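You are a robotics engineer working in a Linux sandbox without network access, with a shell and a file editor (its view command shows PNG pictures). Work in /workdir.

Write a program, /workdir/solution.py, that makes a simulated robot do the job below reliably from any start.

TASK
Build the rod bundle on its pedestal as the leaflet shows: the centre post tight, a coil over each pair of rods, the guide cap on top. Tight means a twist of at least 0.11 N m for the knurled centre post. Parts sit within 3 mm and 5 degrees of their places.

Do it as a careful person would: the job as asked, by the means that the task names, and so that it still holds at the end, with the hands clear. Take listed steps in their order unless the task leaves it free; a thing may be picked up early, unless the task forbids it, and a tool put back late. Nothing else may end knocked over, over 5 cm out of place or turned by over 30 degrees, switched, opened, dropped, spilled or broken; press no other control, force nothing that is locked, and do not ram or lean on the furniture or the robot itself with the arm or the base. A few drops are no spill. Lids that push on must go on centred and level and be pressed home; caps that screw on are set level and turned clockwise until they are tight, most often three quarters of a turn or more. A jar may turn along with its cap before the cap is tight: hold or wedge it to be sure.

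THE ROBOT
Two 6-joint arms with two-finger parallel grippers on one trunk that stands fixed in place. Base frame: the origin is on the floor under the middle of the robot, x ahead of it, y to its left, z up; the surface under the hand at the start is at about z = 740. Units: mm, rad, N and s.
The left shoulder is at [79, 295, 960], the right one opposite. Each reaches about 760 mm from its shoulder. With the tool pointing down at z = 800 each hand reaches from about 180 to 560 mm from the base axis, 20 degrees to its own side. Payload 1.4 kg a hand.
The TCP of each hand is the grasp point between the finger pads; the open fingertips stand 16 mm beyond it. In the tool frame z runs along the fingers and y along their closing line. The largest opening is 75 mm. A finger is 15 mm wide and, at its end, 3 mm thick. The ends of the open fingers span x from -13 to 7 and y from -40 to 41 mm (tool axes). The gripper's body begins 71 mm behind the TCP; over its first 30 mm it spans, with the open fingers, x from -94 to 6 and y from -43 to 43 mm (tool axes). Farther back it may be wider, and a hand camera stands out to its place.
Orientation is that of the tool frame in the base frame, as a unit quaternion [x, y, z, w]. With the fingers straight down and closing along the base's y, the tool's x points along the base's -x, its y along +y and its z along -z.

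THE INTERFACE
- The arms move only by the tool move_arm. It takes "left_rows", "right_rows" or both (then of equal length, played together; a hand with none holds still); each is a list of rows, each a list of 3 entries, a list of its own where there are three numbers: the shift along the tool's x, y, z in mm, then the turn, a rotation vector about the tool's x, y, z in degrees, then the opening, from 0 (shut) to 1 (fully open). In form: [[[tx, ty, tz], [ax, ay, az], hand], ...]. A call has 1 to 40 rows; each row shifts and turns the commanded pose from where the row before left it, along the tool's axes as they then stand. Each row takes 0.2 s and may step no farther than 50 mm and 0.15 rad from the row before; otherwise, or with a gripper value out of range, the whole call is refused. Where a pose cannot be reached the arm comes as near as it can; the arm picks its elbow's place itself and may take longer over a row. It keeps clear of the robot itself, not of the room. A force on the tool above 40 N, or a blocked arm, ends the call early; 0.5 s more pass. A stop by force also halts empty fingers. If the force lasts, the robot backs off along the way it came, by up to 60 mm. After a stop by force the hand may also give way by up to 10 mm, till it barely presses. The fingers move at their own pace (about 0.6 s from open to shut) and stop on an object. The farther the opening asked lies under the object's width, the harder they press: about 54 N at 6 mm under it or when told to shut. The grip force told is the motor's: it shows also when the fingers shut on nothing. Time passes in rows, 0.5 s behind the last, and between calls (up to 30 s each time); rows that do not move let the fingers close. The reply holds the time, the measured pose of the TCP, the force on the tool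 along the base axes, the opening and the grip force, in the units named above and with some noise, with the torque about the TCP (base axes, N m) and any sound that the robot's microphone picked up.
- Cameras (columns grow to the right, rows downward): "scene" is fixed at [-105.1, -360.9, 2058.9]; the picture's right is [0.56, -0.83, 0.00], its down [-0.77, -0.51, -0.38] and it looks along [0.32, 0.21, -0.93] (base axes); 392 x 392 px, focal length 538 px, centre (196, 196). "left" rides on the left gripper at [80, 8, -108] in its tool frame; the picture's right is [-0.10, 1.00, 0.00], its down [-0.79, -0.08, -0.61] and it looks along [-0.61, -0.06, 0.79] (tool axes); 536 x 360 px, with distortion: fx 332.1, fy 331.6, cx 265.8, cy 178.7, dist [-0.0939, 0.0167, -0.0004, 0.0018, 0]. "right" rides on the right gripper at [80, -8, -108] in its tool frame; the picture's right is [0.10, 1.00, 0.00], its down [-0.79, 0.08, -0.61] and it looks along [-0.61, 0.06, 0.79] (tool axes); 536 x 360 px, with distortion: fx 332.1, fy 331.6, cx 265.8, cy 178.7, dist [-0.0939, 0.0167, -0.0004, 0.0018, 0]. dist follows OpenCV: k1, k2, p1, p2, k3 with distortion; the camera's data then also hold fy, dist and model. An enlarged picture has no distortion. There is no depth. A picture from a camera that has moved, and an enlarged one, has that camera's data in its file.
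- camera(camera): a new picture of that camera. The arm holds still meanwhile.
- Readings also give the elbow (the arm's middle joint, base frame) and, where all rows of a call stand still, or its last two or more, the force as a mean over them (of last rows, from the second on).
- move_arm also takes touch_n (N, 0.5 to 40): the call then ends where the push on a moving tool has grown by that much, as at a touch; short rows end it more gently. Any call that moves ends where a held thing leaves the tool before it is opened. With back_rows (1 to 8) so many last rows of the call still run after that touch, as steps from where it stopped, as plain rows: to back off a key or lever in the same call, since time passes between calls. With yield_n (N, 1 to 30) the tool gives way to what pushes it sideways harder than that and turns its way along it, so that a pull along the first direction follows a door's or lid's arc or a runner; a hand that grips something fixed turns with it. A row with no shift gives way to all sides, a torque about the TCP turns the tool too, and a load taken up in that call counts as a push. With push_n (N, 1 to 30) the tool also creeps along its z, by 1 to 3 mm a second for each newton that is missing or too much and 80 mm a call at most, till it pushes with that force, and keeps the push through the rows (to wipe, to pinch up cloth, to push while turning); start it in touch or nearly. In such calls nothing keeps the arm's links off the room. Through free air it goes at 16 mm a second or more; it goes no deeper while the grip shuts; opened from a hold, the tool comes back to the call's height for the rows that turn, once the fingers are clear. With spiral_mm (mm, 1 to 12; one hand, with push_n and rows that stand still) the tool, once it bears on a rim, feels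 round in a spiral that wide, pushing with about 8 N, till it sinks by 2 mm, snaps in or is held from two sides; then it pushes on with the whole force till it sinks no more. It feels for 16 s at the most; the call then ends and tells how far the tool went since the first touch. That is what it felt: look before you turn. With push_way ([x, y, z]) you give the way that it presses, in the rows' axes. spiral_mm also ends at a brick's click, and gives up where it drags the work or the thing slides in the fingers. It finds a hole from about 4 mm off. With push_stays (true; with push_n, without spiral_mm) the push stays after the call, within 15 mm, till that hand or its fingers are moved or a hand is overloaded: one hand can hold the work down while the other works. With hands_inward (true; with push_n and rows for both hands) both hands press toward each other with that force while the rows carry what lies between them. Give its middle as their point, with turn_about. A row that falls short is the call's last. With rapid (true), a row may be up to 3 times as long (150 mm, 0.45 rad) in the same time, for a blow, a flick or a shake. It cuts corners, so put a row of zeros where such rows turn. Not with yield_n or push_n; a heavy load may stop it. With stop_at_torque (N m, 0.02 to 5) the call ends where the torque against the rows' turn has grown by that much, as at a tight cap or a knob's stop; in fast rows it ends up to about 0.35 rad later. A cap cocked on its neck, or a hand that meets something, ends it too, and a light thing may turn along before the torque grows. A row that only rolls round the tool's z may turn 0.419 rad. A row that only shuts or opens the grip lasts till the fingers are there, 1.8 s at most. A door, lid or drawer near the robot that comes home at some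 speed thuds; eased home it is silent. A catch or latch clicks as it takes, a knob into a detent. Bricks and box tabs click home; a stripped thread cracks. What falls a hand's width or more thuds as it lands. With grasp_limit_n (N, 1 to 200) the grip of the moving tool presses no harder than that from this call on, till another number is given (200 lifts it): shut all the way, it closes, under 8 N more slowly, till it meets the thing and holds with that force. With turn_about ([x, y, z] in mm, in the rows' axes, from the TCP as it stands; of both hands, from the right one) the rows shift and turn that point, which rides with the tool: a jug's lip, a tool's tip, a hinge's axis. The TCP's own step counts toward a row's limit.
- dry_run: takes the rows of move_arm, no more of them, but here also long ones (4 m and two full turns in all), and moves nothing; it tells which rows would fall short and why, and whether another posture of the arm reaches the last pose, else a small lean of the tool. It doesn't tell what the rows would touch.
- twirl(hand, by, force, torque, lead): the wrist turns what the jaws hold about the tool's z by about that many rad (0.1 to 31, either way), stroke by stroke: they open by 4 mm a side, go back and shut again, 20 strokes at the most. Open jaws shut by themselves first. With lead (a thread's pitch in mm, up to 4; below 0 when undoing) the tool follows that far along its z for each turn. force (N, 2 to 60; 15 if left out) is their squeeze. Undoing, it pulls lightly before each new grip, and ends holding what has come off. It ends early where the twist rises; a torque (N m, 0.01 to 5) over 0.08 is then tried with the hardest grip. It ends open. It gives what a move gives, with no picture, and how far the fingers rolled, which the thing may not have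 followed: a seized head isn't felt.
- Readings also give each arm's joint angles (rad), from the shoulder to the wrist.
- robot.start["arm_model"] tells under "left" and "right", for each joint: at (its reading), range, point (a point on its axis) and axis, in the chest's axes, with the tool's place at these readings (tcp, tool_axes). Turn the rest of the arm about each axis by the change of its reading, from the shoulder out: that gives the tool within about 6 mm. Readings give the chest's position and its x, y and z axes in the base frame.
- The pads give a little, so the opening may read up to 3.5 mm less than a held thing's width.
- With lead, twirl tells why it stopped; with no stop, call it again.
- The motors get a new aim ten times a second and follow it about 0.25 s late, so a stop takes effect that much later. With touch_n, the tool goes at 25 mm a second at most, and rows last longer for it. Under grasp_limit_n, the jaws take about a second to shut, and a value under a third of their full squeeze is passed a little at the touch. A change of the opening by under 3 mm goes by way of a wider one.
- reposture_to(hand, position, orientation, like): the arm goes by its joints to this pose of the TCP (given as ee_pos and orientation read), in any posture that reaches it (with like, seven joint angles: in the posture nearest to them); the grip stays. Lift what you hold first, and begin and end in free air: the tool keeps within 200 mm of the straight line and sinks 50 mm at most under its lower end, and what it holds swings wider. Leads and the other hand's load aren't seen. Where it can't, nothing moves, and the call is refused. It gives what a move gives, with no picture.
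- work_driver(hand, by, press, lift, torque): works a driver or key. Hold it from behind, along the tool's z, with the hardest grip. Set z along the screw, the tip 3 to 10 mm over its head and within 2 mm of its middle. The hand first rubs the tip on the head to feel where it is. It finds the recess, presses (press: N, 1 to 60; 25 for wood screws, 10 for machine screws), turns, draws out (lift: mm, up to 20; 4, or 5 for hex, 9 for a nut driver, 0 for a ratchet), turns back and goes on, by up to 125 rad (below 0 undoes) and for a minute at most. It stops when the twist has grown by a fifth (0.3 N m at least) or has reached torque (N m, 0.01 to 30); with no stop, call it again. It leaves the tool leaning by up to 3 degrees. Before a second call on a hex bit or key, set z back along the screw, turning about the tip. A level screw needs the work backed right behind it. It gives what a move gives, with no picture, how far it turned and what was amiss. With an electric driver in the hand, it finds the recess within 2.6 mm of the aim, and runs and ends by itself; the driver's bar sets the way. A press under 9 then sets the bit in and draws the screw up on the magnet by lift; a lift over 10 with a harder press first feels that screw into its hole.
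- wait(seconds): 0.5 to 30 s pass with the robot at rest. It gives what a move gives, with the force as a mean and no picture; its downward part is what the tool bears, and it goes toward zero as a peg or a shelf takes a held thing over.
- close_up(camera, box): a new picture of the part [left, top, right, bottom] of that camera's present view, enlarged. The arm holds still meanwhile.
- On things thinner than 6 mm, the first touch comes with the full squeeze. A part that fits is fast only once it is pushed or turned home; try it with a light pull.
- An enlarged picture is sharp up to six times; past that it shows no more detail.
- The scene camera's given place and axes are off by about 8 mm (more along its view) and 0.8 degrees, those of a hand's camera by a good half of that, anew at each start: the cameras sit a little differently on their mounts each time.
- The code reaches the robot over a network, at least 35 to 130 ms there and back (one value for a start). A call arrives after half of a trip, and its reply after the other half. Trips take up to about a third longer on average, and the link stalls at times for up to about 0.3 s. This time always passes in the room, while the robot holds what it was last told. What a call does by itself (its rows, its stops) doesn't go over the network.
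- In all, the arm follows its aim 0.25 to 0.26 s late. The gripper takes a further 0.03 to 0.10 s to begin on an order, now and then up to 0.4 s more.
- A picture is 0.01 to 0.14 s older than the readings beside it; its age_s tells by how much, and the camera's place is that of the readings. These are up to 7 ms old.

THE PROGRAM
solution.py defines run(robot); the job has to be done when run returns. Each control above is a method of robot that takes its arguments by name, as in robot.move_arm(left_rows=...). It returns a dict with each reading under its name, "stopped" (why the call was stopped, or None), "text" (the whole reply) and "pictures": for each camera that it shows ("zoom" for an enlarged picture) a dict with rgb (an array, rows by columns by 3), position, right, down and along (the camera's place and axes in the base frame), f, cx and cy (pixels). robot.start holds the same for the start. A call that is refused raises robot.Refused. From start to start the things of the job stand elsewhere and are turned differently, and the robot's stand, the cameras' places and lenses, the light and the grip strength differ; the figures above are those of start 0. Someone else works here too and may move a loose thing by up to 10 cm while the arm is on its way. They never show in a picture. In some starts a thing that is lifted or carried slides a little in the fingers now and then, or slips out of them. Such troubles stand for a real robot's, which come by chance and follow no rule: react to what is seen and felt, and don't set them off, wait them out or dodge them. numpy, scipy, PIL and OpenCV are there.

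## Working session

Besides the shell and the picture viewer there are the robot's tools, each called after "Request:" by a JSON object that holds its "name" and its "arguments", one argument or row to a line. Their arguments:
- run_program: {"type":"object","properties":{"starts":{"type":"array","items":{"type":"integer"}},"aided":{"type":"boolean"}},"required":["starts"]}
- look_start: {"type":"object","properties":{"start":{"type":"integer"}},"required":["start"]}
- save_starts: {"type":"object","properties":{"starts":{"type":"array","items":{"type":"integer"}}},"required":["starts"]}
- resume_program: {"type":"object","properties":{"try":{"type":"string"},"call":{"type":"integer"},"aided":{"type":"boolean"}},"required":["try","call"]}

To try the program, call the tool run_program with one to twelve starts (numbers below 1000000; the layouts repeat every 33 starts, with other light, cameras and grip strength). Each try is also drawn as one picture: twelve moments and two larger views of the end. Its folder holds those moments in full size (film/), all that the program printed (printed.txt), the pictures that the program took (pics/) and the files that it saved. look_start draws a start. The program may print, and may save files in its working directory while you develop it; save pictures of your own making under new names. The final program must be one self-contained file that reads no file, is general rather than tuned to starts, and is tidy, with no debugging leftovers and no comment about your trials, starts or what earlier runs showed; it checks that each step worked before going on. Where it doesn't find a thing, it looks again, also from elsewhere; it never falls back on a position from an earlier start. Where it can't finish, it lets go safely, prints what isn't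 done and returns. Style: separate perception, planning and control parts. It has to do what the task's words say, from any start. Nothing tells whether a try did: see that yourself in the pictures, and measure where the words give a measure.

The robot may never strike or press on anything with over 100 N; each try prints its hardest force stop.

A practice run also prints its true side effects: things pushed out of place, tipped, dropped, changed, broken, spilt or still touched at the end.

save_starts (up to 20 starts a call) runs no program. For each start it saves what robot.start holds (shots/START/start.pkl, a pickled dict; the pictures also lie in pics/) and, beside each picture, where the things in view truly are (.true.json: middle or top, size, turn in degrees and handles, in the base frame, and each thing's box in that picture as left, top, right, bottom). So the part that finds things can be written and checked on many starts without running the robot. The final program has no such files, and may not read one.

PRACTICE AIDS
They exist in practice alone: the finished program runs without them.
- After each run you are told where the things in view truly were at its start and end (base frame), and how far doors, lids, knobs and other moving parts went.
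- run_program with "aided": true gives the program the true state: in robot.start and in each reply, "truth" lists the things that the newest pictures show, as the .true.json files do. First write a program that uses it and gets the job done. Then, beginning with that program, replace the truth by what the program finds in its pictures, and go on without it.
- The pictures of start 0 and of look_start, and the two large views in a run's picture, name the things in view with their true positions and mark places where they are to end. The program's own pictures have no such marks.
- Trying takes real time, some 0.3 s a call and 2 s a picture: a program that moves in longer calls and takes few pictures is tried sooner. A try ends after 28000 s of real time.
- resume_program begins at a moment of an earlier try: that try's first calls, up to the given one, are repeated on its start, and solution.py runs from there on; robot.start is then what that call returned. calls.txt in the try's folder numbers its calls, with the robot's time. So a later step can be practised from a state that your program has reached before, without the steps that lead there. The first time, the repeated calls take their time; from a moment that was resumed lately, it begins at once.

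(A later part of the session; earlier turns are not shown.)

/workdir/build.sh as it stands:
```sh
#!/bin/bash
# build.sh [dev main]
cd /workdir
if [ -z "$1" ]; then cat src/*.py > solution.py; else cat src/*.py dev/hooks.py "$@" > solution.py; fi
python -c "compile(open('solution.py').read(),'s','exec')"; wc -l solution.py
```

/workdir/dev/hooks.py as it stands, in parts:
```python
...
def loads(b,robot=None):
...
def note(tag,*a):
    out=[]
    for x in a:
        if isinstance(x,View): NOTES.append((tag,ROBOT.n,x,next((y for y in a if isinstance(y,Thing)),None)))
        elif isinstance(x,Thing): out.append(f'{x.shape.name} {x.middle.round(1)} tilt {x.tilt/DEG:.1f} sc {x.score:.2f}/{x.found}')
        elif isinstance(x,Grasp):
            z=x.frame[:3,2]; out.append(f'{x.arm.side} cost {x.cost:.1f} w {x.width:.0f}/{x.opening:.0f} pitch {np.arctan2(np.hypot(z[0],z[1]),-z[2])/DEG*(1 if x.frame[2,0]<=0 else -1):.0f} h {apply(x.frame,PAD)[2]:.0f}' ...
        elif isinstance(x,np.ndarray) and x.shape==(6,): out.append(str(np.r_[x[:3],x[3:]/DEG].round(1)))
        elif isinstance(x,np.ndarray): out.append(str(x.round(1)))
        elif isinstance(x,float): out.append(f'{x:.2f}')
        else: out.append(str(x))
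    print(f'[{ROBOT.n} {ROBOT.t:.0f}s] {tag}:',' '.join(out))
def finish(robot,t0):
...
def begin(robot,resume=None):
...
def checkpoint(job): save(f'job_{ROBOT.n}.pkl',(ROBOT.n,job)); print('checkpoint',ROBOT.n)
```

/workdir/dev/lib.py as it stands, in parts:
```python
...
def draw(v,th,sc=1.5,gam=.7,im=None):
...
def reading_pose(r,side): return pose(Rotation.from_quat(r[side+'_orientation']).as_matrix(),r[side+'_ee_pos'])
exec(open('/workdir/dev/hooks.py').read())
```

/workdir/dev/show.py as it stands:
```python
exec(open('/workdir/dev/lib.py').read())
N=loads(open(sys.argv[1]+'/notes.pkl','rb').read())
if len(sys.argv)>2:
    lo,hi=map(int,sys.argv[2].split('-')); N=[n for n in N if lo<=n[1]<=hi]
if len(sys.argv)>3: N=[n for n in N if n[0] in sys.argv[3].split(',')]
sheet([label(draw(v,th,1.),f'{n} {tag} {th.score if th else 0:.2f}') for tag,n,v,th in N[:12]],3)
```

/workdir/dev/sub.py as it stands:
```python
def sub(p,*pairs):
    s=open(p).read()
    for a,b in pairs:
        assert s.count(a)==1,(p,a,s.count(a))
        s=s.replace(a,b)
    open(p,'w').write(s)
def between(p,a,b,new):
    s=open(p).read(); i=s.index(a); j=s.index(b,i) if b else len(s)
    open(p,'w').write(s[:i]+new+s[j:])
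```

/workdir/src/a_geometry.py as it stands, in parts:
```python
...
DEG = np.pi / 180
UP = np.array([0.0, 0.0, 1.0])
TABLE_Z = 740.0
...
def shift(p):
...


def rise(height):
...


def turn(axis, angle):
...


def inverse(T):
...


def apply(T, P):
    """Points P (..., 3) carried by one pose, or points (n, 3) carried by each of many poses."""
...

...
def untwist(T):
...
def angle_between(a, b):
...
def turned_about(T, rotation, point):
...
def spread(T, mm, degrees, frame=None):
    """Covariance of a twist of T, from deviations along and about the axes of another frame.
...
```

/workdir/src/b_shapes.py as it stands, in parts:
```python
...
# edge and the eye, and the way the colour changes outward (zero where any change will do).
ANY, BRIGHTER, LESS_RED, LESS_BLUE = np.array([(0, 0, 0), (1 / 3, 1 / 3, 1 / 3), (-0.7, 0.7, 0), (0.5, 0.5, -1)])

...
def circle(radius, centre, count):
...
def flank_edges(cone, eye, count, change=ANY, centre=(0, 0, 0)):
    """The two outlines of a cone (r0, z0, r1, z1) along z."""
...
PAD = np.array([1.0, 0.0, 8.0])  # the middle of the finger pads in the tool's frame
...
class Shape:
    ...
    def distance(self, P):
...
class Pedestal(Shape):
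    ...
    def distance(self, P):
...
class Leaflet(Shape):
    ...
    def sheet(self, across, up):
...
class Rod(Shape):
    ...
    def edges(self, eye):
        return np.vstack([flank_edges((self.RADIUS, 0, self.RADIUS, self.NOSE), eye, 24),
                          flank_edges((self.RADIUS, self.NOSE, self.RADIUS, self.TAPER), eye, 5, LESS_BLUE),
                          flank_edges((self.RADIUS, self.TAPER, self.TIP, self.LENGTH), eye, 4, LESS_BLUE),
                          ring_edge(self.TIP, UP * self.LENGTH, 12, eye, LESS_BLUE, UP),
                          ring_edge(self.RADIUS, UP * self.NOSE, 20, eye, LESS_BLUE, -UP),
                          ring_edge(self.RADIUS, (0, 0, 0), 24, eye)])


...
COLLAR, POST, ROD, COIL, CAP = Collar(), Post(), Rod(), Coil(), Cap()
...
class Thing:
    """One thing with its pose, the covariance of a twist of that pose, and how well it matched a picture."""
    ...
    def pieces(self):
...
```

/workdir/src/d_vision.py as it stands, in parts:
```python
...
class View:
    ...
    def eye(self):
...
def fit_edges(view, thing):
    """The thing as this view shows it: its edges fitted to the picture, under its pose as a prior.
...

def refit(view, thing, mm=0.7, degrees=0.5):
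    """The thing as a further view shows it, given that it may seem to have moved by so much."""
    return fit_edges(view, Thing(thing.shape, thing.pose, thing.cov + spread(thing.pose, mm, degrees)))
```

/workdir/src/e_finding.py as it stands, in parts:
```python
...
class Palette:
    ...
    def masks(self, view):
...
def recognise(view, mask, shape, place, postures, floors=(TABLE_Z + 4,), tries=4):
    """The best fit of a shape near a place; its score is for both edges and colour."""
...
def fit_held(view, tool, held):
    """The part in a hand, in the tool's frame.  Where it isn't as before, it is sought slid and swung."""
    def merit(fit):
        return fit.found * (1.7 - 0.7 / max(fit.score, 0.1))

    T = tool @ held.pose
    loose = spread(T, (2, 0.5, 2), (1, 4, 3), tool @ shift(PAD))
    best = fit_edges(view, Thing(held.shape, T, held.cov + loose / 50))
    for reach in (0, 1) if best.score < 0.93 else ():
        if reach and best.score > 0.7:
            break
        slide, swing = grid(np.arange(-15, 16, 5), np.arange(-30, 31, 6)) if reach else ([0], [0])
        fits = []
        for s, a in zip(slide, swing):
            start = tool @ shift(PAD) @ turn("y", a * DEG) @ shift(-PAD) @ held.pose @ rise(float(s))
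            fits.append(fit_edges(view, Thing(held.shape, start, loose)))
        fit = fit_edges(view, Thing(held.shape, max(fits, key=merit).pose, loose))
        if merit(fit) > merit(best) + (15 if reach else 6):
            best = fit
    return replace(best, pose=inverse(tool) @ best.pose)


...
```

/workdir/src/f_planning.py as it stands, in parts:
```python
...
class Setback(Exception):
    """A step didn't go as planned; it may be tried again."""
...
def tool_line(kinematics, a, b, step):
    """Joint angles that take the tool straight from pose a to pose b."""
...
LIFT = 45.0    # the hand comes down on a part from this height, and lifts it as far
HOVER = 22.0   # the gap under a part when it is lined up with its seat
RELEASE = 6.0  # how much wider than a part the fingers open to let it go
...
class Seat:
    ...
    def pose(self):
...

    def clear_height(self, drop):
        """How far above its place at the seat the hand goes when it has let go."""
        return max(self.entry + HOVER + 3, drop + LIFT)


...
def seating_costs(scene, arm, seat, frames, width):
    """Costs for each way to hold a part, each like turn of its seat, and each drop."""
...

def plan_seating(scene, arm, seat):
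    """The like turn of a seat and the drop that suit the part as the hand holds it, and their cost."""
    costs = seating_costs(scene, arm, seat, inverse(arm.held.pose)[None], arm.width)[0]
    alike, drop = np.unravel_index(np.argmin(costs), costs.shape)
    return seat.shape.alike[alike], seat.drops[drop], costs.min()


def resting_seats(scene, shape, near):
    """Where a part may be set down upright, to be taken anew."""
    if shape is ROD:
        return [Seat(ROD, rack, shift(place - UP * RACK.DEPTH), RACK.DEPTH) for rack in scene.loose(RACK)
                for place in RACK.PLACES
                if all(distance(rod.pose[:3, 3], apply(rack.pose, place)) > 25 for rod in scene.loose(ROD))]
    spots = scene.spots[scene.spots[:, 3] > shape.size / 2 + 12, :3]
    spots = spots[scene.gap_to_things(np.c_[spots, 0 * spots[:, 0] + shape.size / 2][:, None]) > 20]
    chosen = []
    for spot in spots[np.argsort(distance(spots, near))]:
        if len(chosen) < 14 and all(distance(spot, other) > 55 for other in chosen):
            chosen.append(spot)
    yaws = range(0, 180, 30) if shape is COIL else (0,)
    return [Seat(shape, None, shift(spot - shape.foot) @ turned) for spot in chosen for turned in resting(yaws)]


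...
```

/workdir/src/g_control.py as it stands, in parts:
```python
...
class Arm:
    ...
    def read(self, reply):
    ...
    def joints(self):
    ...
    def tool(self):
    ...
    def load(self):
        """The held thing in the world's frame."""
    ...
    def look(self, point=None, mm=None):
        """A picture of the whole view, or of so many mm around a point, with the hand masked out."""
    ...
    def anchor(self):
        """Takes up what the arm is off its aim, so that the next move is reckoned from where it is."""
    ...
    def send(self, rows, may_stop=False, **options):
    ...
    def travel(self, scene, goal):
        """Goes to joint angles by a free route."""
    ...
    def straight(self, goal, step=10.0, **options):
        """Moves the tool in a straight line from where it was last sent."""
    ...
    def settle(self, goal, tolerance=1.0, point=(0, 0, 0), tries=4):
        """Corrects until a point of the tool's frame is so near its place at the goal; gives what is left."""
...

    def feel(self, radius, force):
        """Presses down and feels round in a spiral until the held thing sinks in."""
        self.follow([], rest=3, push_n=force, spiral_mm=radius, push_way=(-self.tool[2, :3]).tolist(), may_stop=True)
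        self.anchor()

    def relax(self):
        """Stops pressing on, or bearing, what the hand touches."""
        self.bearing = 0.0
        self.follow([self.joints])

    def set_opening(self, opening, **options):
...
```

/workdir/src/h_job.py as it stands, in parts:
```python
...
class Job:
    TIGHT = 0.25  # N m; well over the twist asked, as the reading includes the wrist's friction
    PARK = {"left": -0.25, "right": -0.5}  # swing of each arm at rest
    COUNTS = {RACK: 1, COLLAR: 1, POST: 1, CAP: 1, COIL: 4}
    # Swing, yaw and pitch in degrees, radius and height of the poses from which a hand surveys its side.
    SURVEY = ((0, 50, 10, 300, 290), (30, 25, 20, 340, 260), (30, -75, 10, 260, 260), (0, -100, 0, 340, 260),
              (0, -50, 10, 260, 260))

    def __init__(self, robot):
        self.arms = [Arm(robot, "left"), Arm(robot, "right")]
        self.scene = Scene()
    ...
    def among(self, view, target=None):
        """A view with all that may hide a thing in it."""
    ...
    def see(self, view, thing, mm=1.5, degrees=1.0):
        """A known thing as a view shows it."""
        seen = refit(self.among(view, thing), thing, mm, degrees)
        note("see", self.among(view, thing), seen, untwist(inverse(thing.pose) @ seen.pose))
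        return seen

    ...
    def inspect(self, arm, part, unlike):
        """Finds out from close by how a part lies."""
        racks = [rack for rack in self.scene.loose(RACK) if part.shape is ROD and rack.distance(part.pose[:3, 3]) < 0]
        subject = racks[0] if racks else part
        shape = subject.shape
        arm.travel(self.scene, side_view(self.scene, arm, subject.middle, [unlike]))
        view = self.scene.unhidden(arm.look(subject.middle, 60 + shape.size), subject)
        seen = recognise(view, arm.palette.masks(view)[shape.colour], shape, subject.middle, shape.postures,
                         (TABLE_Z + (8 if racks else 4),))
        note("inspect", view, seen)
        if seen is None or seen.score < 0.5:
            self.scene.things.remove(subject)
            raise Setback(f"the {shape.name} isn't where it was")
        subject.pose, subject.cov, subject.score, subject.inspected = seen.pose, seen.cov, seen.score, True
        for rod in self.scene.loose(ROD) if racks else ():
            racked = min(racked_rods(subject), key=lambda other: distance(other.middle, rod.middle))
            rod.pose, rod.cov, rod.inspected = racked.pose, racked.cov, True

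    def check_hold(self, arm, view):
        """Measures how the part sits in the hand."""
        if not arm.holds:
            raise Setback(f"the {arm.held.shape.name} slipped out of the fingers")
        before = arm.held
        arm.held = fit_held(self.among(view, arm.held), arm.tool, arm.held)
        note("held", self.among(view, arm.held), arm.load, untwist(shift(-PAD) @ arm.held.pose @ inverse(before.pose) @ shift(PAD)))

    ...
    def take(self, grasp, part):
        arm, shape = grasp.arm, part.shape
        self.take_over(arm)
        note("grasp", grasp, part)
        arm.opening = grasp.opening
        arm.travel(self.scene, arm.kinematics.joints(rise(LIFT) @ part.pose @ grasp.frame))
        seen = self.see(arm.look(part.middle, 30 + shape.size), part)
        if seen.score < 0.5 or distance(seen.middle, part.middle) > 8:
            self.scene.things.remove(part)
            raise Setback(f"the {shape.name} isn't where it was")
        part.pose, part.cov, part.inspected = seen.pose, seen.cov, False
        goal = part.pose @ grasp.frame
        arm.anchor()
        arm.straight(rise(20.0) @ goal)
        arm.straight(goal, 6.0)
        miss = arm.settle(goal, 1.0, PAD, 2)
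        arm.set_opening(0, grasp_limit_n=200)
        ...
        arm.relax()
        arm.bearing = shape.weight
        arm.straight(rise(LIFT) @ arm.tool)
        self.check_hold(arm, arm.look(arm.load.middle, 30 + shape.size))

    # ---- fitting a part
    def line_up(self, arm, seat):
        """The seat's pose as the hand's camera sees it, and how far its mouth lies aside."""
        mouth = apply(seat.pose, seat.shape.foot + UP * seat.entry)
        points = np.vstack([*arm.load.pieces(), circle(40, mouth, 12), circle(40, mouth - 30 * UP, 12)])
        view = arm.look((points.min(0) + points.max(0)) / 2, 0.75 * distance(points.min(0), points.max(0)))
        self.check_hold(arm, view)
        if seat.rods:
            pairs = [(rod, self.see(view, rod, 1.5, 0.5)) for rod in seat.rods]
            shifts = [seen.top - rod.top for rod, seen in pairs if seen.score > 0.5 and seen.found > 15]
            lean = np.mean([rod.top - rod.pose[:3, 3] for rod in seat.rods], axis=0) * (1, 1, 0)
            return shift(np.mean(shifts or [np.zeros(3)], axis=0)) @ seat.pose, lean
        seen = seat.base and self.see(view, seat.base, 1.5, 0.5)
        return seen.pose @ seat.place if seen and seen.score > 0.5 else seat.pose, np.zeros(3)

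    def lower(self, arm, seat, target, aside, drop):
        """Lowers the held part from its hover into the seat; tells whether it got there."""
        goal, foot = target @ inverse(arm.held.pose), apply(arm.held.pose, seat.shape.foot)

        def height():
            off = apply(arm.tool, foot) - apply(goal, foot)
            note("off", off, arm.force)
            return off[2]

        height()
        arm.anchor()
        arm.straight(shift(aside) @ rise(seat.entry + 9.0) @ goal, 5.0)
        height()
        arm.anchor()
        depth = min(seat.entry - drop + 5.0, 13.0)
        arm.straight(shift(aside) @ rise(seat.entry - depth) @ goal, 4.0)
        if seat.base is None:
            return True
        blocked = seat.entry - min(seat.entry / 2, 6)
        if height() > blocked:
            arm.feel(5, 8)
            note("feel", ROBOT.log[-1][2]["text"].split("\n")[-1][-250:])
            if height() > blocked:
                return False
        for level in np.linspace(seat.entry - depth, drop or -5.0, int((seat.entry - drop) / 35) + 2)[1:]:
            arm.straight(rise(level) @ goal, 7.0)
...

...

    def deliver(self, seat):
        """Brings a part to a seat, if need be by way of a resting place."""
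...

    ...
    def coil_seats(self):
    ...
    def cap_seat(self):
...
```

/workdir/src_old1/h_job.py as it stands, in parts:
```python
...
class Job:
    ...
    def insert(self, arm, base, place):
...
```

```bash
cd /workdir && cp -r src src_old2 && python - <<'E'
import sys; sys.path.insert(0,'dev')
from sub import *
between('src/g_control.py','    def feel(self','    def relax','''    def peck(self, aim, force=3.0):
        """Brings the held thing down from a little above a pose of the tool, and presses it down lightly."""
        start, above = self.kinematics.tool(self.wanted), rise(12.0) @ aim
        corners = [start, above, rise(-4.0) @ aim]
        if start[2, 3] < above[2, 3] - 3:
            corners.insert(1, rise(above[2, 3] - start[2, 3]) @ start)
        self.bearing = self.held.shape.weight
        rows = self.rows(np.vstack([tool_line(self.kinematics, a, b, 4.1 if b is corners[-1] else 8.1)
                                    for a, b in zip(corners, corners[1:])]))
        self.bearing -= force
        self.send(rows + self.rows([self.wanted]))

''')
between('src/f_planning.py','def plan_seating','def resting_seats','''def plan_seating(scene, arm, seat):
    """The held part, described in that like turn which suits the seat best; the drop; and their cost."""
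    costs = seating_costs(scene, arm, seat, inverse(arm.held.pose)[None], arm.width)[0]
    best, drop = np.unravel_index(np.argmin(costs), costs.shape)
    alike = seat.shape.alike[best]
    both = np.kron(np.eye(2), alike[:3, :3])
    held = replace(arm.held, pose=arm.held.pose @ inverse(alike), cov=both @ arm.held.cov @ both.T)
    return held, seat.drops[drop], costs.min()


''')
sub('src/f_planning.py',('''    def clear_height(self, drop):''','''    def height(self, part):
        """How far the underside of a part is above where it is to be."""
        return (apply(part.pose, self.shape.foot) - apply(self.pose, self.shape.foot))[2]

    def clear_height(self, drop):'''))
between('src/h_job.py','    # ---- fitting a part','    def deliver','''    # ---- fitting a part
    def line_up(self, arm, seat):
        """Looks at the held part and its seat.  Gives the seat as it is seen, and how far its mouth lies aside."""
        mouth = apply(seat.pose, seat.shape.foot + UP * seat.entry)
        points = np.vstack([*arm.load.pieces(), circle(40, mouth, 12), circle(40, mouth - 30 * UP, 12)])
        view = arm.look((points.min(0) + points.max(0)) / 2, 0.75 * distance(points.min(0), points.max(0)))
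        self.check_hold(arm, view)
        base = seat.base and self.see(view, seat.base, 1.5, 0.5)
        seen = replace(seat, base=base) if base and base.score > 0.5 and base.found > 25 else seat
        leans = []
        for rod in seat.rods:
            upright = seen.pose @ inverse(seat.pose) @ shift(rod.pose[:3, 3])
            fit = fit_edges(self.among(view, rod), Thing(ROD, upright, spread(upright, 0.7, (1.5, 1.5, 0.1))))
            note("tip", self.among(view, rod), fit, fit.top - apply(upright, UP * ROD.LENGTH))
            if fit.score > 0.5 and fit.found > 12:
                leans.append(fit.top - apply(upright, UP * ROD.LENGTH))
        return seen, np.mean(leans or [np.zeros(3)], axis=0) * (1, 1, 0)

    def enter(self, arm, seat):
        """Pecks with the held part until it sinks into its seat; a look at each miss corrects the aim.

        Gives the seat as it was last seen and the pose of the tool for it, or nothing."""
        before = arm.load
        seen, aside = self.line_up(arm, seat)
        aim = shift(aside) @ rise(seat.entry) @ seen.pose @ inverse(arm.held.pose)
        inside, lowest = max(seat.entry - 5, seat.entry / 2, 3), aim[2, 3] - 10
        arm.anchor()
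        for peck in range(self.PECKS):
            if distance(arm.load.middle, before.middle) > 5 or angle_between(arm.load.pose[:3, 2], before.pose[:3, 2]) > 4 * DEG:
                break
            arm.peck(aim)
            note("peck", arm.load.pose[:3, 3] - (rise(seat.entry) @ seen.pose)[:3, 3], arm.force)
            if inside < seen.height(arm.load) < inside + 2.5:
                arm.straight(rise(-9.0) @ aim)
                note("more", arm.load.pose[:3, 3] - (rise(seat.entry) @ seen.pose)[:3, 3], arm.force)
            if seen.height(arm.load) < inside:
                return seen, shift(-aside) @ rise(-seat.entry) @ aim
            before = arm.load
            seen, aside = self.line_up(arm, seat)
            mouth, foot = apply(seen.pose, seat.shape.foot + UP * seat.entry) + aside, apply(arm.load.pose, seat.shape.foot)
            if foot[2] > mouth[2] + 2.5:
                aim = rise(max(-4.0, lowest - aim[2, 3])) @ aim
            elif seat.shape is ROD:
                sight = foot - (arm.tool @ arm.mount)[:3, 3]
                foot = foot + sight * (mouth[2] - foot[2]) / sight[2]
            stray = 1.1 * np.sqrt(max(peck - 1, 0)) * turn("z", 2.4 * peck)[:3, 0]
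            yaw = untwist(inverse(arm.load.pose) @ seen.pose)[5]
            note("miss", foot - mouth, yaw / DEG)
            aim = shift((mouth - foot) * (1, 1, 0) + stray) @ turned_about(aim, turn("z", yaw), foot)
        return None, None

    def sink(self, arm, seat, goal, drop):
        """Lowers a part that has entered its seat, down to where it is let go; tells whether it got there."""
        arm.bearing = seat.shape.weight if drop else arm.bearing
        start = max(seat.entry - 8, drop)
        for level in np.linspace(start, drop, int(np.ceil((start - drop) / 35)) + 1)[1:]:
            arm.straight(rise(level) @ goal, 7.0)
            note("sink", arm.load.pose[:3, 3] - seat.pose[:3, 3], level, arm.force)
            if seat.height(arm.load) > level + 9:
                return False
        return True

    def place(self, arm, seat):
        """Puts the held part into a seat and lets it go."""
        for attempt in range(3):
            held, drop, cost = plan_seating(self.scene, arm, seat)
            if not np.isfinite(cost):
                raise Setback(f"the {seat.shape.name} can't be fitted as it is held")
            arm.held = held
            note("place", seat.shape.name, seat.pose[:3, 3], drop, cost)
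            arm.travel(self.scene, arm.kinematics.joints(rise(seat.entry + HOVER) @ seat.pose @ inverse(held.pose)))
            seen, goal = self.enter(arm, seat)
            if seen and self.sink(arm, seen, goal, drop):
                break
            arm.bearing = seat.shape.weight
            arm.straight(rise(max(seat.entry + HOVER - seat.height(arm.load), 0.0)) @ arm.kinematics.tool(arm.wanted))
        else:
            raise Setback(f"the {seat.shape.name} doesn't go in")
        arm.relax()
        arm.held = None
        arm.set_opening(arm.width + 1 + RELEASE)
        arm.anchor()
        seat.part = Thing(seat.shape, seat.pose, spread(seat.pose, 1.0, 1.0))
        self.scene.things.append(seat.part)
        arm.straight(rise(seat.clear_height(drop) - drop) @ arm.tool)

''')
sub('src/h_job.py',('''    PARK = {''','''    PECKS = 9
    PARK = {'''),('miss = arm.settle(goal, 1.0, PAD, 2)','miss = arm.settle(goal, 2.0, PAD, 2)'))
E
cat > dev/r2.py <<'E'
def run(robot):
    t0=time.time(); robot,job=begin(robot,'/workdir/runs/019_start29/job_188.pkl')
    try:
        for seat in job.rods[2:]: job.fit(seat); checkpoint(job)
        job.coils=job.coil_seats()
        for seat in job.coils: job.fit(seat); checkpoint(job)
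        job.fit(job.cap_seat()); checkpoint(job)
    except Exception: traceback.print_exc(file=sys.stdout)
    finish(robot,t0)
E
./build.sh dev/r2.py
```

```text
2053 solution.py
```

Request:
{"name": "resume_program", "arguments": {
  "try": "019_start29",
  "call": 188,
  "aided": true
}}

```text
start 29: the program ran to its end; ended at 386 s after 23 calls; force stops 0; side effects: none; picture: runs/021_start29/film.png
truly, at the start (base frame, mm): rod collar middle [266.0, -331.0, 776.0], turned -169.0 degrees; blue-tipped rod middle [386.0, 262.0, 810.0], turned -90.0 degrees; blue-tipped rod middle [386.0, 224.0, 810.0], turned -90.0 degrees; blue-tipped rod middle [386.0, 186.0, 810.0], turned -90.0 degrees; blue-tipped rod middle [386.0, 148.0, 810.0], turned -90.0 degrees; blue-tipped rod middle [430.0, 262.0, 810.0], turned -90.0 degrees; blue-tipped rod middle [430.0, 224.0, 810.0], turned -90.0 degrees; blue-tipped rod middle [430.0, 186.0, 810.0], turned -90.0 degrees; blue-tipped rod middle [430.0, 148.0, 810.0], turned -90.0 degrees; tied copper coil middle [623.0, 342.0, 757.0], turned -95.0 degrees; tied copper coil middle [479.0, 337.0, 757.0], turned 169.0 degrees; tied copper coil middle [481.0, 201.0, 762.0], turned 56.0 degrees; tied copper coil middle [213.0, 80.0, 757.0], turned -163.0 degrees; guide cap middle [412.0, -384.0, 762.0], turned 111.0 degrees; knurled centre post middle [229.0, -114.0, 772.0], turned -81.0 degrees; setting pedestal middle [380.0, -10.0, 761.0], turned -90.0 degrees
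truly, at the end (base frame, mm): rod collar middle [380.0, -10.0, 805.0], turned 89.0 degrees; blue-tipped rod middle [386.0, 262.0, 810.0], turned -90.0 degrees; blue-tipped rod middle [386.0, 224.0, 810.0], turned -90.0 degrees; blue-tipped rod middle [389.0, -39.0, 846.0], turned -123.0 degrees; blue-tipped rod middle [408.0, -21.0, 846.0], turned 105.0 degrees; blue-tipped rod middle [430.0, 262.0, 810.0], turned -90.0 degrees; blue-tipped rod middle [430.0, 224.0, 810.0], turned -90.0 degrees; blue-tipped rod middle [430.0, 186.0, 810.0], turned -90.0 degrees; blue-tipped rod middle [386.0, 148.0, 810.0], turned -31.0 degrees; tied copper coil middle [479.0, 199.0, 761.0], turned 53.0 degrees; tied copper coil middle [213.0, 80.0, 757.0], turned -163.0 degrees; guide cap middle [412.0, -384.0, 762.0], turned 111.0 degrees; knurled centre post middle [380.0, -10.0, 858.0], turned -127.0 degrees; rod board middle [380.0, 205.0, 753.0], turned -90.0 degrees; setting pedestal middle [380.0, -10.0, 761.0], turned -90.0 degrees; bundle leaflet middle [629.0, 4.0, 873.0], turned -85.0 degrees
[188 340s] grasp: left cost 5.3 w 7/31 pitch 20 h 100 rod [435.3 147.2 809.6] tilt 0.0 sc 0.00/0
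[190 346s] see: rod [435.1 147.1 809.4] tilt 0.4 sc 0.80/45 [-0.1 -0.5 -0.2 -0.4 -0.1 -0. ]
[194 351s] closed: 1.76 6.30 [ 0.2 -0.5  2.1  0.1  0.1  0.1]
[197 353s] held: rod [432.6 145.3 862.7] tilt 15.1 sc 0.81/42 [  2.4   0.1 -13.4   0.7 -14.9  -1.2]
[197 353s] place: rod [391.3 147.4 749.6] 0 1.21
[199 359s] held: rod [394.3 151.7 840.8] tilt 13.5 sc 0.94/64 [ 1.5 -0.4 14.2 -0.3 13.9 -0. ]
[199 359s] see: rack [413.3 203.6 757.1] tilt 0.2 sc 1.00/22 [-0.2 -0.7  0.6 -0.1 -0.1 -0. ]
[200 361s] place: rod [391.3 147.4 749.6] 0 1.71
[202 364s] held: rod [392.6 146.9 846.5] tilt 0.3 sc 0.83/57 [-0.4  0.1  0.4  0.   0.2  0.1]
[202 364s] see: rack [413.1 204.5 756.5] tilt 0.2 sc 1.00/33 [-0.3  0.2 -0.   0.   0.1  0.1]
[203 366s] peck: [ 0.8 -0.1 -6.6] [1.5 0.5 2.7]
[204 367s] sink: [ 1.4 -0.5 -1.6] 0.00 [1.4 0.1 3.6]
[209 379s] inspect: rack [416.1 209.3 753.9] tilt 0.8 sc 0.76/52
[209 379s] grasp: left cost 5.1 w 7/31 pitch 20 h 100 rod [393.9 152.3 807. ] tilt 0.0 sc 0.00/0
[211 386s] see: rod [394.9 153.1 806.9] tilt 0.4 sc 0.42/35 [ 1.3  1.  -0.2  0.3 -0.3 -0. ]
Traceback (most recent call last):
  File "solution.py", line 2048, in run
    for seat in job.rods[2:]: job.fit(seat); checkpoint(job)
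                              ~~~~~~~^^^^^^
  File "solution.py", line 1896, in fit
    self.verify(self.deliver(seat), seat)
                ~~~~~~~~~~~~^^^^^^
  File "solution.py", line 1877, in deliver
    self.take(*self.choose(seat))
    ~~~~~~~~~^^^^^^^^^^^^^^^^^^^^
  File "solution.py", line 1768, in take
    raise Setback(f"the {shape.name} isn't where it was")
<run_path>.Setback: the rod isn't where it was
real 79 sim 385.6 calls 211 {'move_arm': 59, 'close_up': 7}
```

```bash
cd /workdir; cat runs/021_start29/printed.txt | cut -c1-200
```

```text
[188 340s] grasp: left cost 5.3 w 7/31 pitch 20 h 100 rod [435.3 147.2 809.6] tilt 0.0 sc 0.00/0
[190 346s] see: rod [435.1 147.1 809.4] tilt 0.4 sc 0.80/45 [-0.1 -0.5 -0.2 -0.4 -0.1 -0. ]
[194 351s] closed: 1.76 6.30 [ 0.2 -0.5  2.1  0.1  0.1  0.1]
[197 353s] held: rod [432.6 145.3 862.7] tilt 15.1 sc 0.81/42 [  2.4   0.1 -13.4   0.7 -14.9  -1.2]
[197 353s] place: rod [391.3 147.4 749.6] 0 1.21
[199 359s] held: rod [394.3 151.7 840.8] tilt 13.5 sc 0.94/64 [ 1.5 -0.4 14.2 -0.3 13.9 -0. ]
[199 359s] see: rack [413.3 203.6 757.1] tilt 0.2 sc 1.00/22 [-0.2 -0.7  0.6 -0.1 -0.1 -0. ]
[200 361s] place: rod [391.3 147.4 749.6] 0 1.71
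[202 364s] held: rod [392.6 146.9 846.5] tilt 0.3 sc 0.83/57 [-0.4  0.1  0.4  0.   0.2  0.1]
[202 364s] see: rack [413.1 204.5 756.5] tilt 0.2 sc 1.00/33 [-0.3  0.2 -0.   0.   0.1  0.1]
[203 366s] peck: [ 0.8 -0.1 -6.6] [1.5 0.5 2.7]
[204 367s] sink: [ 1.4 -0.5 -1.6] 0.00 [1.4 0.1 3.6]
[209 379s] inspect: rack [416.1 209.3 753.9] tilt 0.8 sc 0.76/52
[209 379s] grasp: left cost 5.1 w 7/31 pitch 20 h 100 rod [393.9 152.3 807. ] tilt 0.0 sc 0.00/0
[211 386s] see: rod [394.9 153.1 806.9] tilt 0.4 sc 0.42/35 [ 1.3  1.  -0.2  0.3 -0.3 -0. ]
Traceback (most recent call last):
  File "solution.py", line 2048, in run
    for seat in job.rods[2:]: job.fit(seat); checkpoint(job)
                              ~~~~~~~^^^^^^
  File "solution.py", line 1896, in fit
    self.verify(self.deliver(seat), seat)
                ~~~~~~~~~~~~^^^^^^
  File "solution.py", line 1877, in deliver
    self.take(*self.choose(seat))
    ~~~~~~~~~^^^^^^^^^^^^^^^^^^^^
  File "solution.py", line 1768, in take
    raise Setback(f"the {shape.name} isn't where it was")
<run_path>.Setback: the rod isn't where it was
real 79 sim 385.6 calls 211 {'move_arm': 59, 'close_up': 7}
```

```bash
cd /workdir && python dev/show.py runs/021_start29 188-212
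```

```text
(no output)
```

View /workdir/v/a.png

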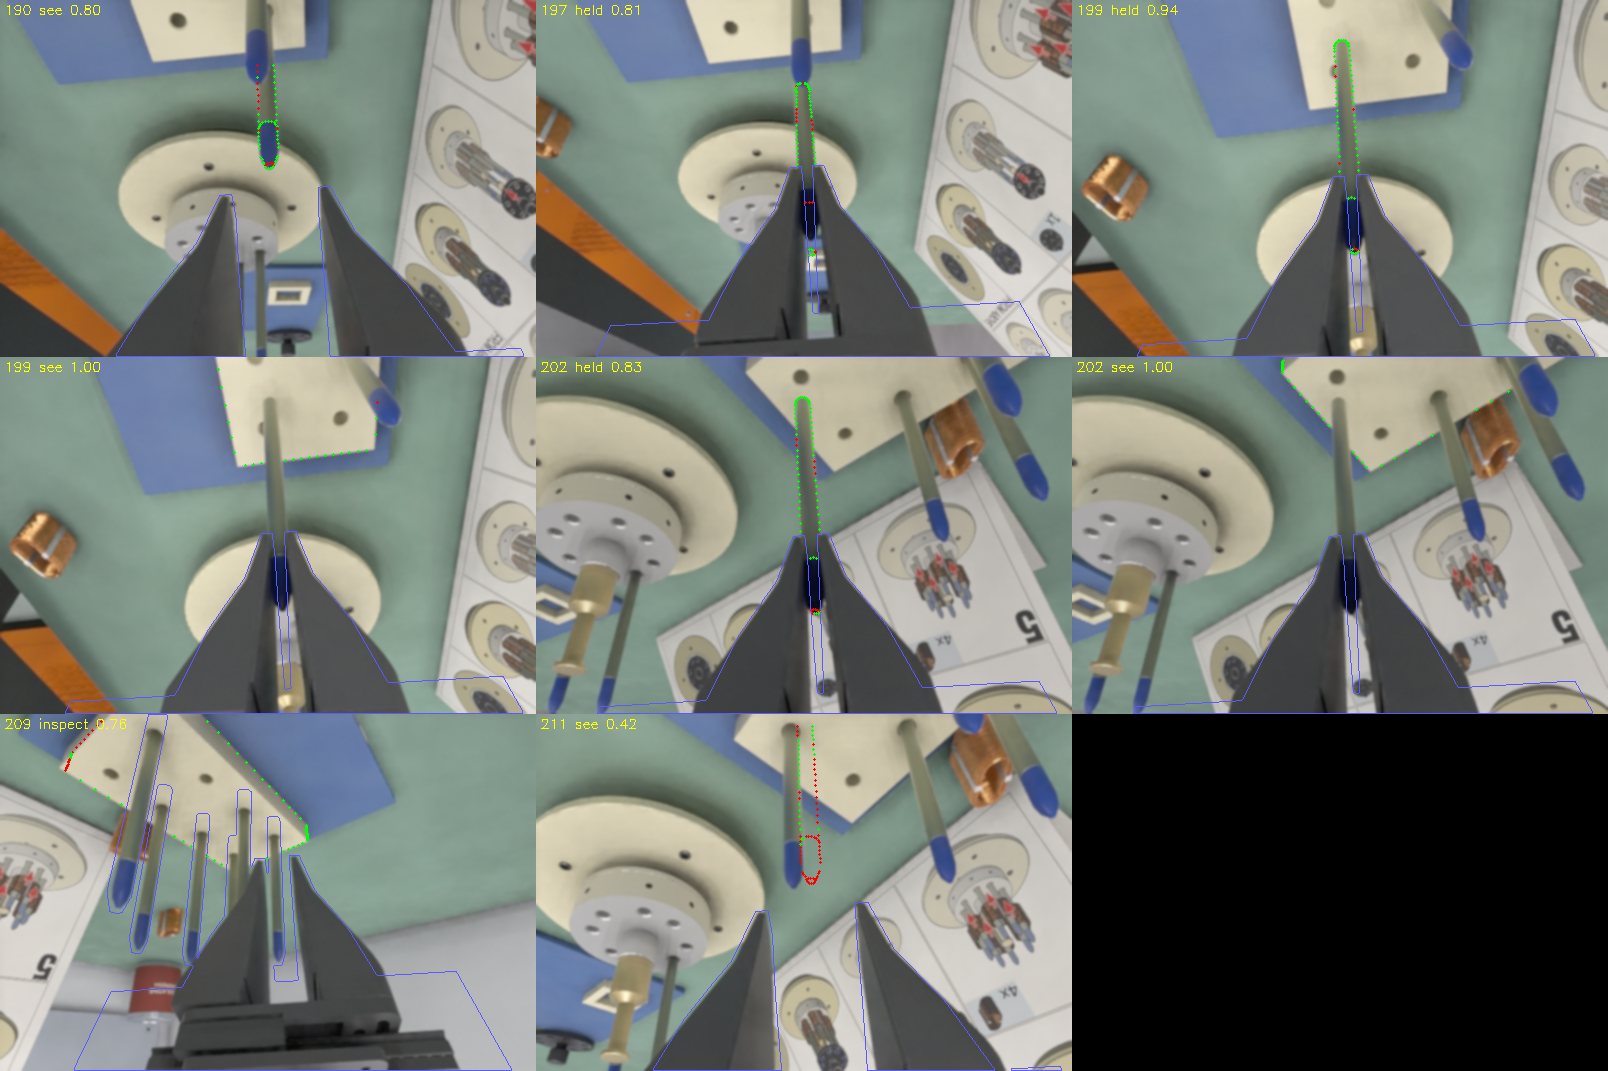

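```bash
cd /workdir && python - <<'E'
import sys; sys.path.insert(0,'dev')
from sub import *
sub('src/b_shapes.py',('''        return np.vstack([flank_edges((self.RADIUS, 0, self.RADIUS, self.NOSE), eye, 24),
''','''        count = 4 + int(60 * min(angle_between(-eye, UP * self.NOSE - eye), 0.5))
        return np.vstack([flank_edges((self.RADIUS, 0, self.RADIUS, self.NOSE), eye, count),
'''))
sub('dev/hooks.py',("next((y for y in a if isinstance(y,Thing)),None)))","next((y for y in a if isinstance(y,Thing)),None),[y for y in a if isinstance(y,tuple)]))"),
("        elif isinstance(x,Thing): out","        elif isinstance(x,tuple): pass\n        elif isinstance(x,Thing): out"))
sub('dev/show.py',("for tag,n,v,th in","for tag,n,v,th,*_ in"))
sub('src/h_job.py',('''arm.load, untwist(shift(-PAD) @ arm.held.pose''','''arm.load, (arm.tool, before), untwist(shift(-PAD) @ arm.held.pose'''),
('''seen, untwist(inverse(thing.pose) @ seen.pose))
        return seen''','''seen, (replace(thing),), untwist(inverse(thing.pose) @ seen.pose))
        return seen'''))
E
cat > dev/h1.py <<'E'
exec(open('/workdir/dev/lib.py').read())
N=loads(open('runs/021_start29/notes.pkl','rb').read())
n,job=loads(open('runs/019_start29/job_188.pkl','rb').read())
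arm=job.arms[0]
v197=[x for x in N if x[1]==197][0][2]; x199=[x for x in N if x[1]==199][0]
tool=v197.camera@inverse(arm.mount); true=inverse(x199[2].camera@inverse(arm.mount))@x199[3].pose
held=Thing(ROD,true,spread(true,(1.5,.5,1),(1,2.5,2.5),shift(PAD)))
f=fit_edges(v197,Thing(ROD,tool@true,held.cov)); print(f.score,f.found)
h=fit_held(v197,tool,held); print(h.score,h.found,untwist(shift(-PAD)@h.pose@inverse(true)@shift(PAD))*[1,1,1,57,57,57])
sheet([draw(v197,f),draw(v197,replace(h,pose=tool@h.pose))],2)
E
python dev/h1.py
```

```text
0.8035714285714286 45
0.7857142857142857 44 [-0.14  0.21  0.01  0.2   1.24 -0.33]
```

View /workdir/v/a.png

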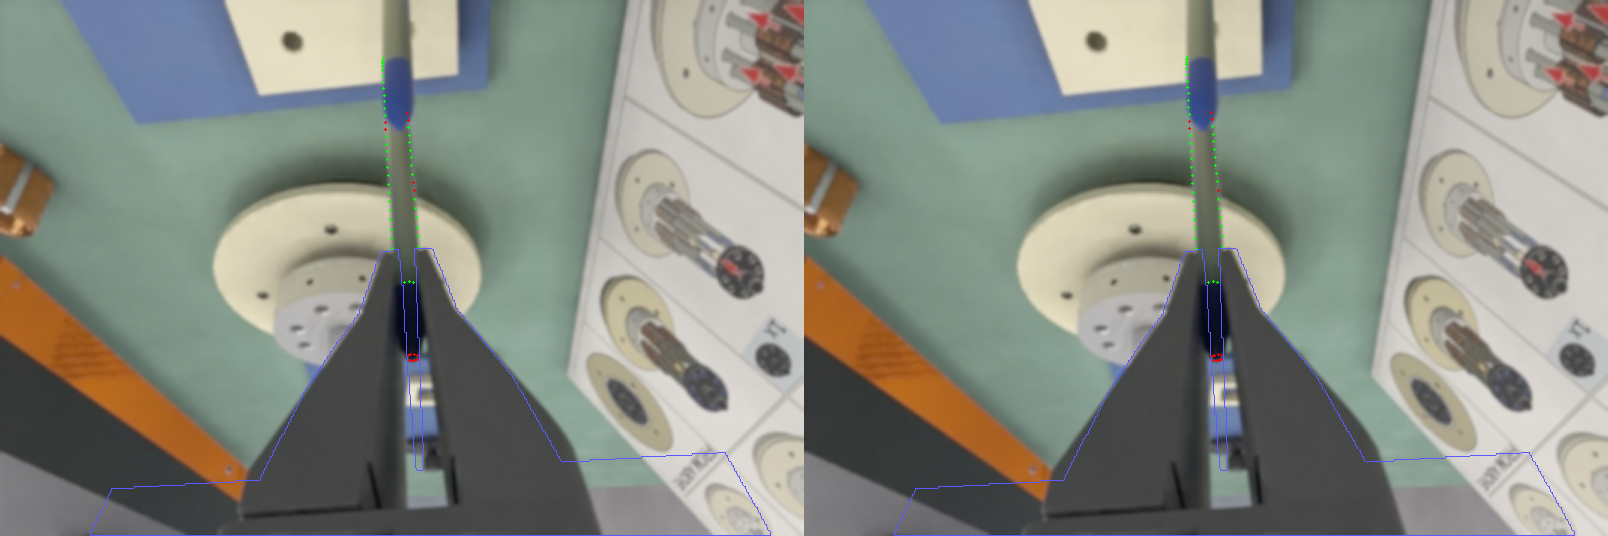

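```bash
cd /workdir && python - <<'E'
import sys; sys.path.insert(0,'dev')
from sub import *
sub('src/b_shapes.py',('(0.5, 0.5, -1)','(0.6, 0.6, -0.75)'))
sub('src/d_vision.py',('''def refit(view, thing, mm=0.7, degrees=0.5):
    """The thing as a further view shows it, given that it may seem to have moved by so much."""
    return fit_edges(view, Thing(thing.shape, thing.pose, thing.cov + spread(thing.pose, mm, degrees)))
''','''def merit(fit):
    """How much speaks for a fit: the edges that were found, less a part of those that weren't."""
    return fit.found * (1.7 - 0.7 / max(fit.score, 0.1))


def refit(view, thing, mm, degrees):
    """The thing as a further view shows it, given that it may seem to have moved by so much."""
    return fit_edges(view, Thing(thing.shape, thing.pose, thing.cov + spread(thing.pose, mm, degrees)))


def refit_nearby(view, thing, mm, degrees):
    """The same; where the fit is poor, the thing is also sought a little aside."""
    best = refit(view, thing, mm, degrees)
    if best.score < 0.75:
        fits = [refit(view, replace(thing, pose=shift(aside) @ thing.pose), mm, degrees)
                for aside in np.vstack([circle(3.5, (0, 0, 0), 6), circle(7, (0, 0, 0), 10)])]
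        best = max([best] + fits, key=lambda fit: merit(fit) - distance(fit.middle, thing.middle))
    return best
'''))
sub('src/e_finding.py',('''    def merit(fit):
        return fit.found * (1.7 - 0.7 / max(fit.score, 0.1))

''',''))
sub('src/h_job.py',('''        seen = recognise(view, arm.palette.masks(view)[shape.colour], shape, subject.middle, shape.postures,
                         (TABLE_Z + (8 if racks else 4),))
        note("inspect", view, seen)
        if seen is None or seen.score < 0.5:
''','''        mask, floors = arm.palette.masks(view)[shape.colour], (TABLE_Z + (8 if racks else 4),)
        seen = refit_nearby(view, subject, 1.5, 1.5)
        note("inspect", view, seen, (replace(subject),))
        for postures in (shape.postures, shape.upsets) if shape is not ROD else ():
            if seen.score < 0.8 and len(postures):
                seen = max(seen, recognise(view, mask, shape, subject.middle, postures, floors) or seen,
                           key=lambda fit: fit.score)
                note("inspect", view, seen)
        if seen.score < 0.5:
'''),
('''        seen = self.see(arm.look(part.middle, 30 + shape.size), part)
        if seen.score < 0.5 or distance(seen.middle, part.middle) > 8:
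''','''        view = self.among(arm.look(part.middle, 30 + shape.size), part)
        seen = refit_nearby(view, part, 1.5, 1.0)
        note("above", view, seen, (replace(part),), untwist(inverse(part.pose) @ seen.pose))
        if seen.score < 0.5:
'''),
('''        arm.straight(rise(LIFT) @ arm.tool)
        self.check_hold(arm, arm.look(arm.load.middle, 30 + shape.size))
''','''        arm.straight(rise(LIFT) @ arm.tool)
'''),
('''spread(seat.pose, 1.0, 1.0))''','''spread(seat.pose, 1.0, 1.0), inspected=True)'''))
E
./build.sh dev/r2.py
```

```text
2073 solution.py
```

Request:
{"name": "resume_program", "arguments": {
  "try": "019_start29",
  "call": 188,
  "aided": true
}}

```text
start 29: the program ran to its end; ended at 553 s after 137 calls; force stops 0; side effects: none; picture: runs/022_start29/film.png
truly, at the start (base frame, mm): rod collar middle [266.0, -331.0, 776.0], turned -169.0 degrees; blue-tipped rod middle [386.0, 262.0, 810.0], turned -90.0 degrees; blue-tipped rod middle [386.0, 224.0, 810.0], turned -90.0 degrees; blue-tipped rod middle [386.0, 186.0, 810.0], turned -90.0 degrees; blue-tipped rod middle [386.0, 148.0, 810.0], turned -90.0 degrees; blue-tipped rod middle [430.0, 262.0, 810.0], turned -90.0 degrees; blue-tipped rod middle [430.0, 224.0, 810.0], turned -90.0 degrees; blue-tipped rod middle [430.0, 186.0, 810.0], turned -90.0 degrees; blue-tipped rod middle [430.0, 148.0, 810.0], turned -90.0 degrees; tied copper coil middle [623.0, 342.0, 757.0], turned -95.0 degrees; tied copper coil middle [479.0, 337.0, 757.0], turned 169.0 degrees; tied copper coil middle [481.0, 201.0, 762.0], turned 56.0 degrees; tied copper coil middle [213.0, 80.0, 757.0], turned -163.0 degrees; guide cap middle [412.0, -384.0, 762.0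], turned 111.0 degrees; knurled centre post middle [229.0, -114.0, 772.0], turned -81.0 degrees; setting pedestal middle [380.0, -10.0, 761.0], turned -90.0 degrees
truly, at the end (base frame, mm): rod collar middle [380.0, -10.0, 805.0], turned 89.0 degrees; blue-tipped rod middle [351.0, -19.0, 846.0], turned -135.0 degrees; blue-tipped rod middle [390.0, 18.0, 846.0], turned -57.0 degrees; blue-tipped rod middle [389.0, -39.0, 846.0], turned -123.0 degrees; blue-tipped rod middle [408.0, -21.0, 846.0], turned 105.0 degrees; blue-tipped rod middle [352.0, 0.0, 846.0], turned 175.0 degrees; blue-tipped rod middle [371.0, 18.0, 846.0], turned -6.0 degrees; blue-tipped rod middle [370.0, -38.0, 846.0], turned -2.0 degrees; blue-tipped rod middle [409.0, -1.0, 846.0], turned -92.0 degrees; tied copper coil middle [621.0, 398.0, 757.0], turned -83.0 degrees; tied copper coil middle [407.0, -10.0, 823.0], turned 179.0 degrees; tied copper coil middle [479.0, 199.0, 761.0], turned 53.0 degrees; tied copper coil middle [213.0, 80.0, 757.0], turned -163.0 degrees; guide cap middle [412.0, -384.0, 762.0], turned 111.0 degrees; knurled centre post middle [380.0, -10.0, 858.0], turned -127.0 degrees; rod board middle [380.0, 205.0, 753.0], turned -90.0 degrees
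846.1] tilt 0.6 sc 0.82/59 [ 0.1  0.  -0.  -0.8 -0.2  0. ]
checkpoint 300
[302 510s] inspect: coil [484.7 335.4 755.9] tilt 2.0 sc 0.72/58
[302 510s] inspect: coil [483.8 338.4 759.6] tilt 3.7 sc 0.75/61
[302 510s] inspect: coil [483.8 338.4 759.6] tilt 3.7 sc 0.75/61
[302 510s] grasp: left cost 12.5 w 39/63 pitch 20 h 7 coil [483.8 338.4 759.6] tilt 3.7 sc 0.75/104
[304 514s] above: coil [482.8 337.1 757.2] tilt 4.0 sc 0.73/81 [ 0.8  1.4 -2.4 -1.9  1.3  0.1]
[308 519s] closed: 0.61 38.60 [ 0.9  0.2  0.8 -0.4  0.   0. ]
[310 521s] place: coil [412.6 -11.6 823. ] 56 11.81
[312 528s] held: coil [417.  -13.6 945.5] tilt 0.4 sc 0.71/63 [-1.7 -0.   2.6  0.3  0.2  0.5]
[312 528s] see: collar [384.2 -11.1 805.5] tilt 0.2 sc 0.00/0 [0. 0. 0. 0. 0. 0.]
[312 528s] tip: rod [412.2 -20.1 845.9] tilt 0.7 sc 0.83/43 [-0.4  2.  -0. ]
[312 528s] tip: rod [412.7  -0.6 845.9] tilt 0.7 sc 0.86/49 [-0.5  1.7 -0. ]
[313 532s] peck: [-2.9  4.3 -6. ] [ 1.7 -1.5  1.1]
[314 533s] sink: [-0.1  2.4 75.5] 74.00 [-2.7  1.9 -0.4]
[315 534s] sink: [ 2.1  1.1 60.5] 56.00 [-3.6  4.4  0.2]
[319 538s] see: pedestal [384.1 -10.9 756. ] tilt 0.0 sc 0.00/0 [0. 0. 0. 0. 0. 0.]
[319 538s] see: collar [384.2 -11.1 805.5] tilt 0.2 sc 0.00/0 [0. 0. 0. 0. 0. 0.]
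[319 538s] confirm: coil [413.1 -10.3 823. ] tilt 0.2 sc 0.57/16 [ 0.5  1.4  0.  -0.1  0.1  1.6]
[321 542s] see: pedestal [384.8 -10.3 755.7] tilt 0.4 sc 1.00/85 [ 0.7  0.5 -0.3  0.4 -0.1  0. ]
[321 542s] see: collar [383.9 -11.1 804.9] tilt 0.5 sc 0.89/140 [-0.3 -0.  -0.6 -0.6 -0.3 -0. ]
[321 542s] confirm: coil [411.4 -10.3 822.8] tilt 0.4 sc 0.80/73 [-1.2  1.3 -0.2  0.  -0.5  0.4]
checkpoint 321
[323 550s] inspect: coil [628.9 342.  754. ] tilt 2.5 sc 0.85/95
[323 550s] grasp: left cost 13.9 w 20/44 pitch 30 h 7 coil [628.9 342.  754. ] tilt 2.5 sc 0.85/97
[325 553s] above: coil [628.9 342.  754. ] tilt 2.5 sc 0.00/0 [0. 0. 0. 0. 0. 0.]
Traceback (most recent call last):
  File "solution.py", line 2070, in run
    for seat in job.coils: job.fit(seat); checkpoint(job)
                           ~~~~~~~^^^^^^
  File "solution.py", line 1915, in fit
    self.verify(self.deliver(seat), seat)
                ~~~~~~~~~~~~^^^^^^
  File "solution.py", line 1896, in deliver
    self.take(*self.choose(seat))
    ~~~~~~~~~^^^^^^^^^^^^^^^^^^^^
  File "solution.py", line 1788, in take
    raise Setback(f"the {shape.name} isn't where it was")
<run_path>.Setback: the coil isn't where it was
real 383 sim 552.6 calls 325 {'move_arm': 316, 'close_up': 32}
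```

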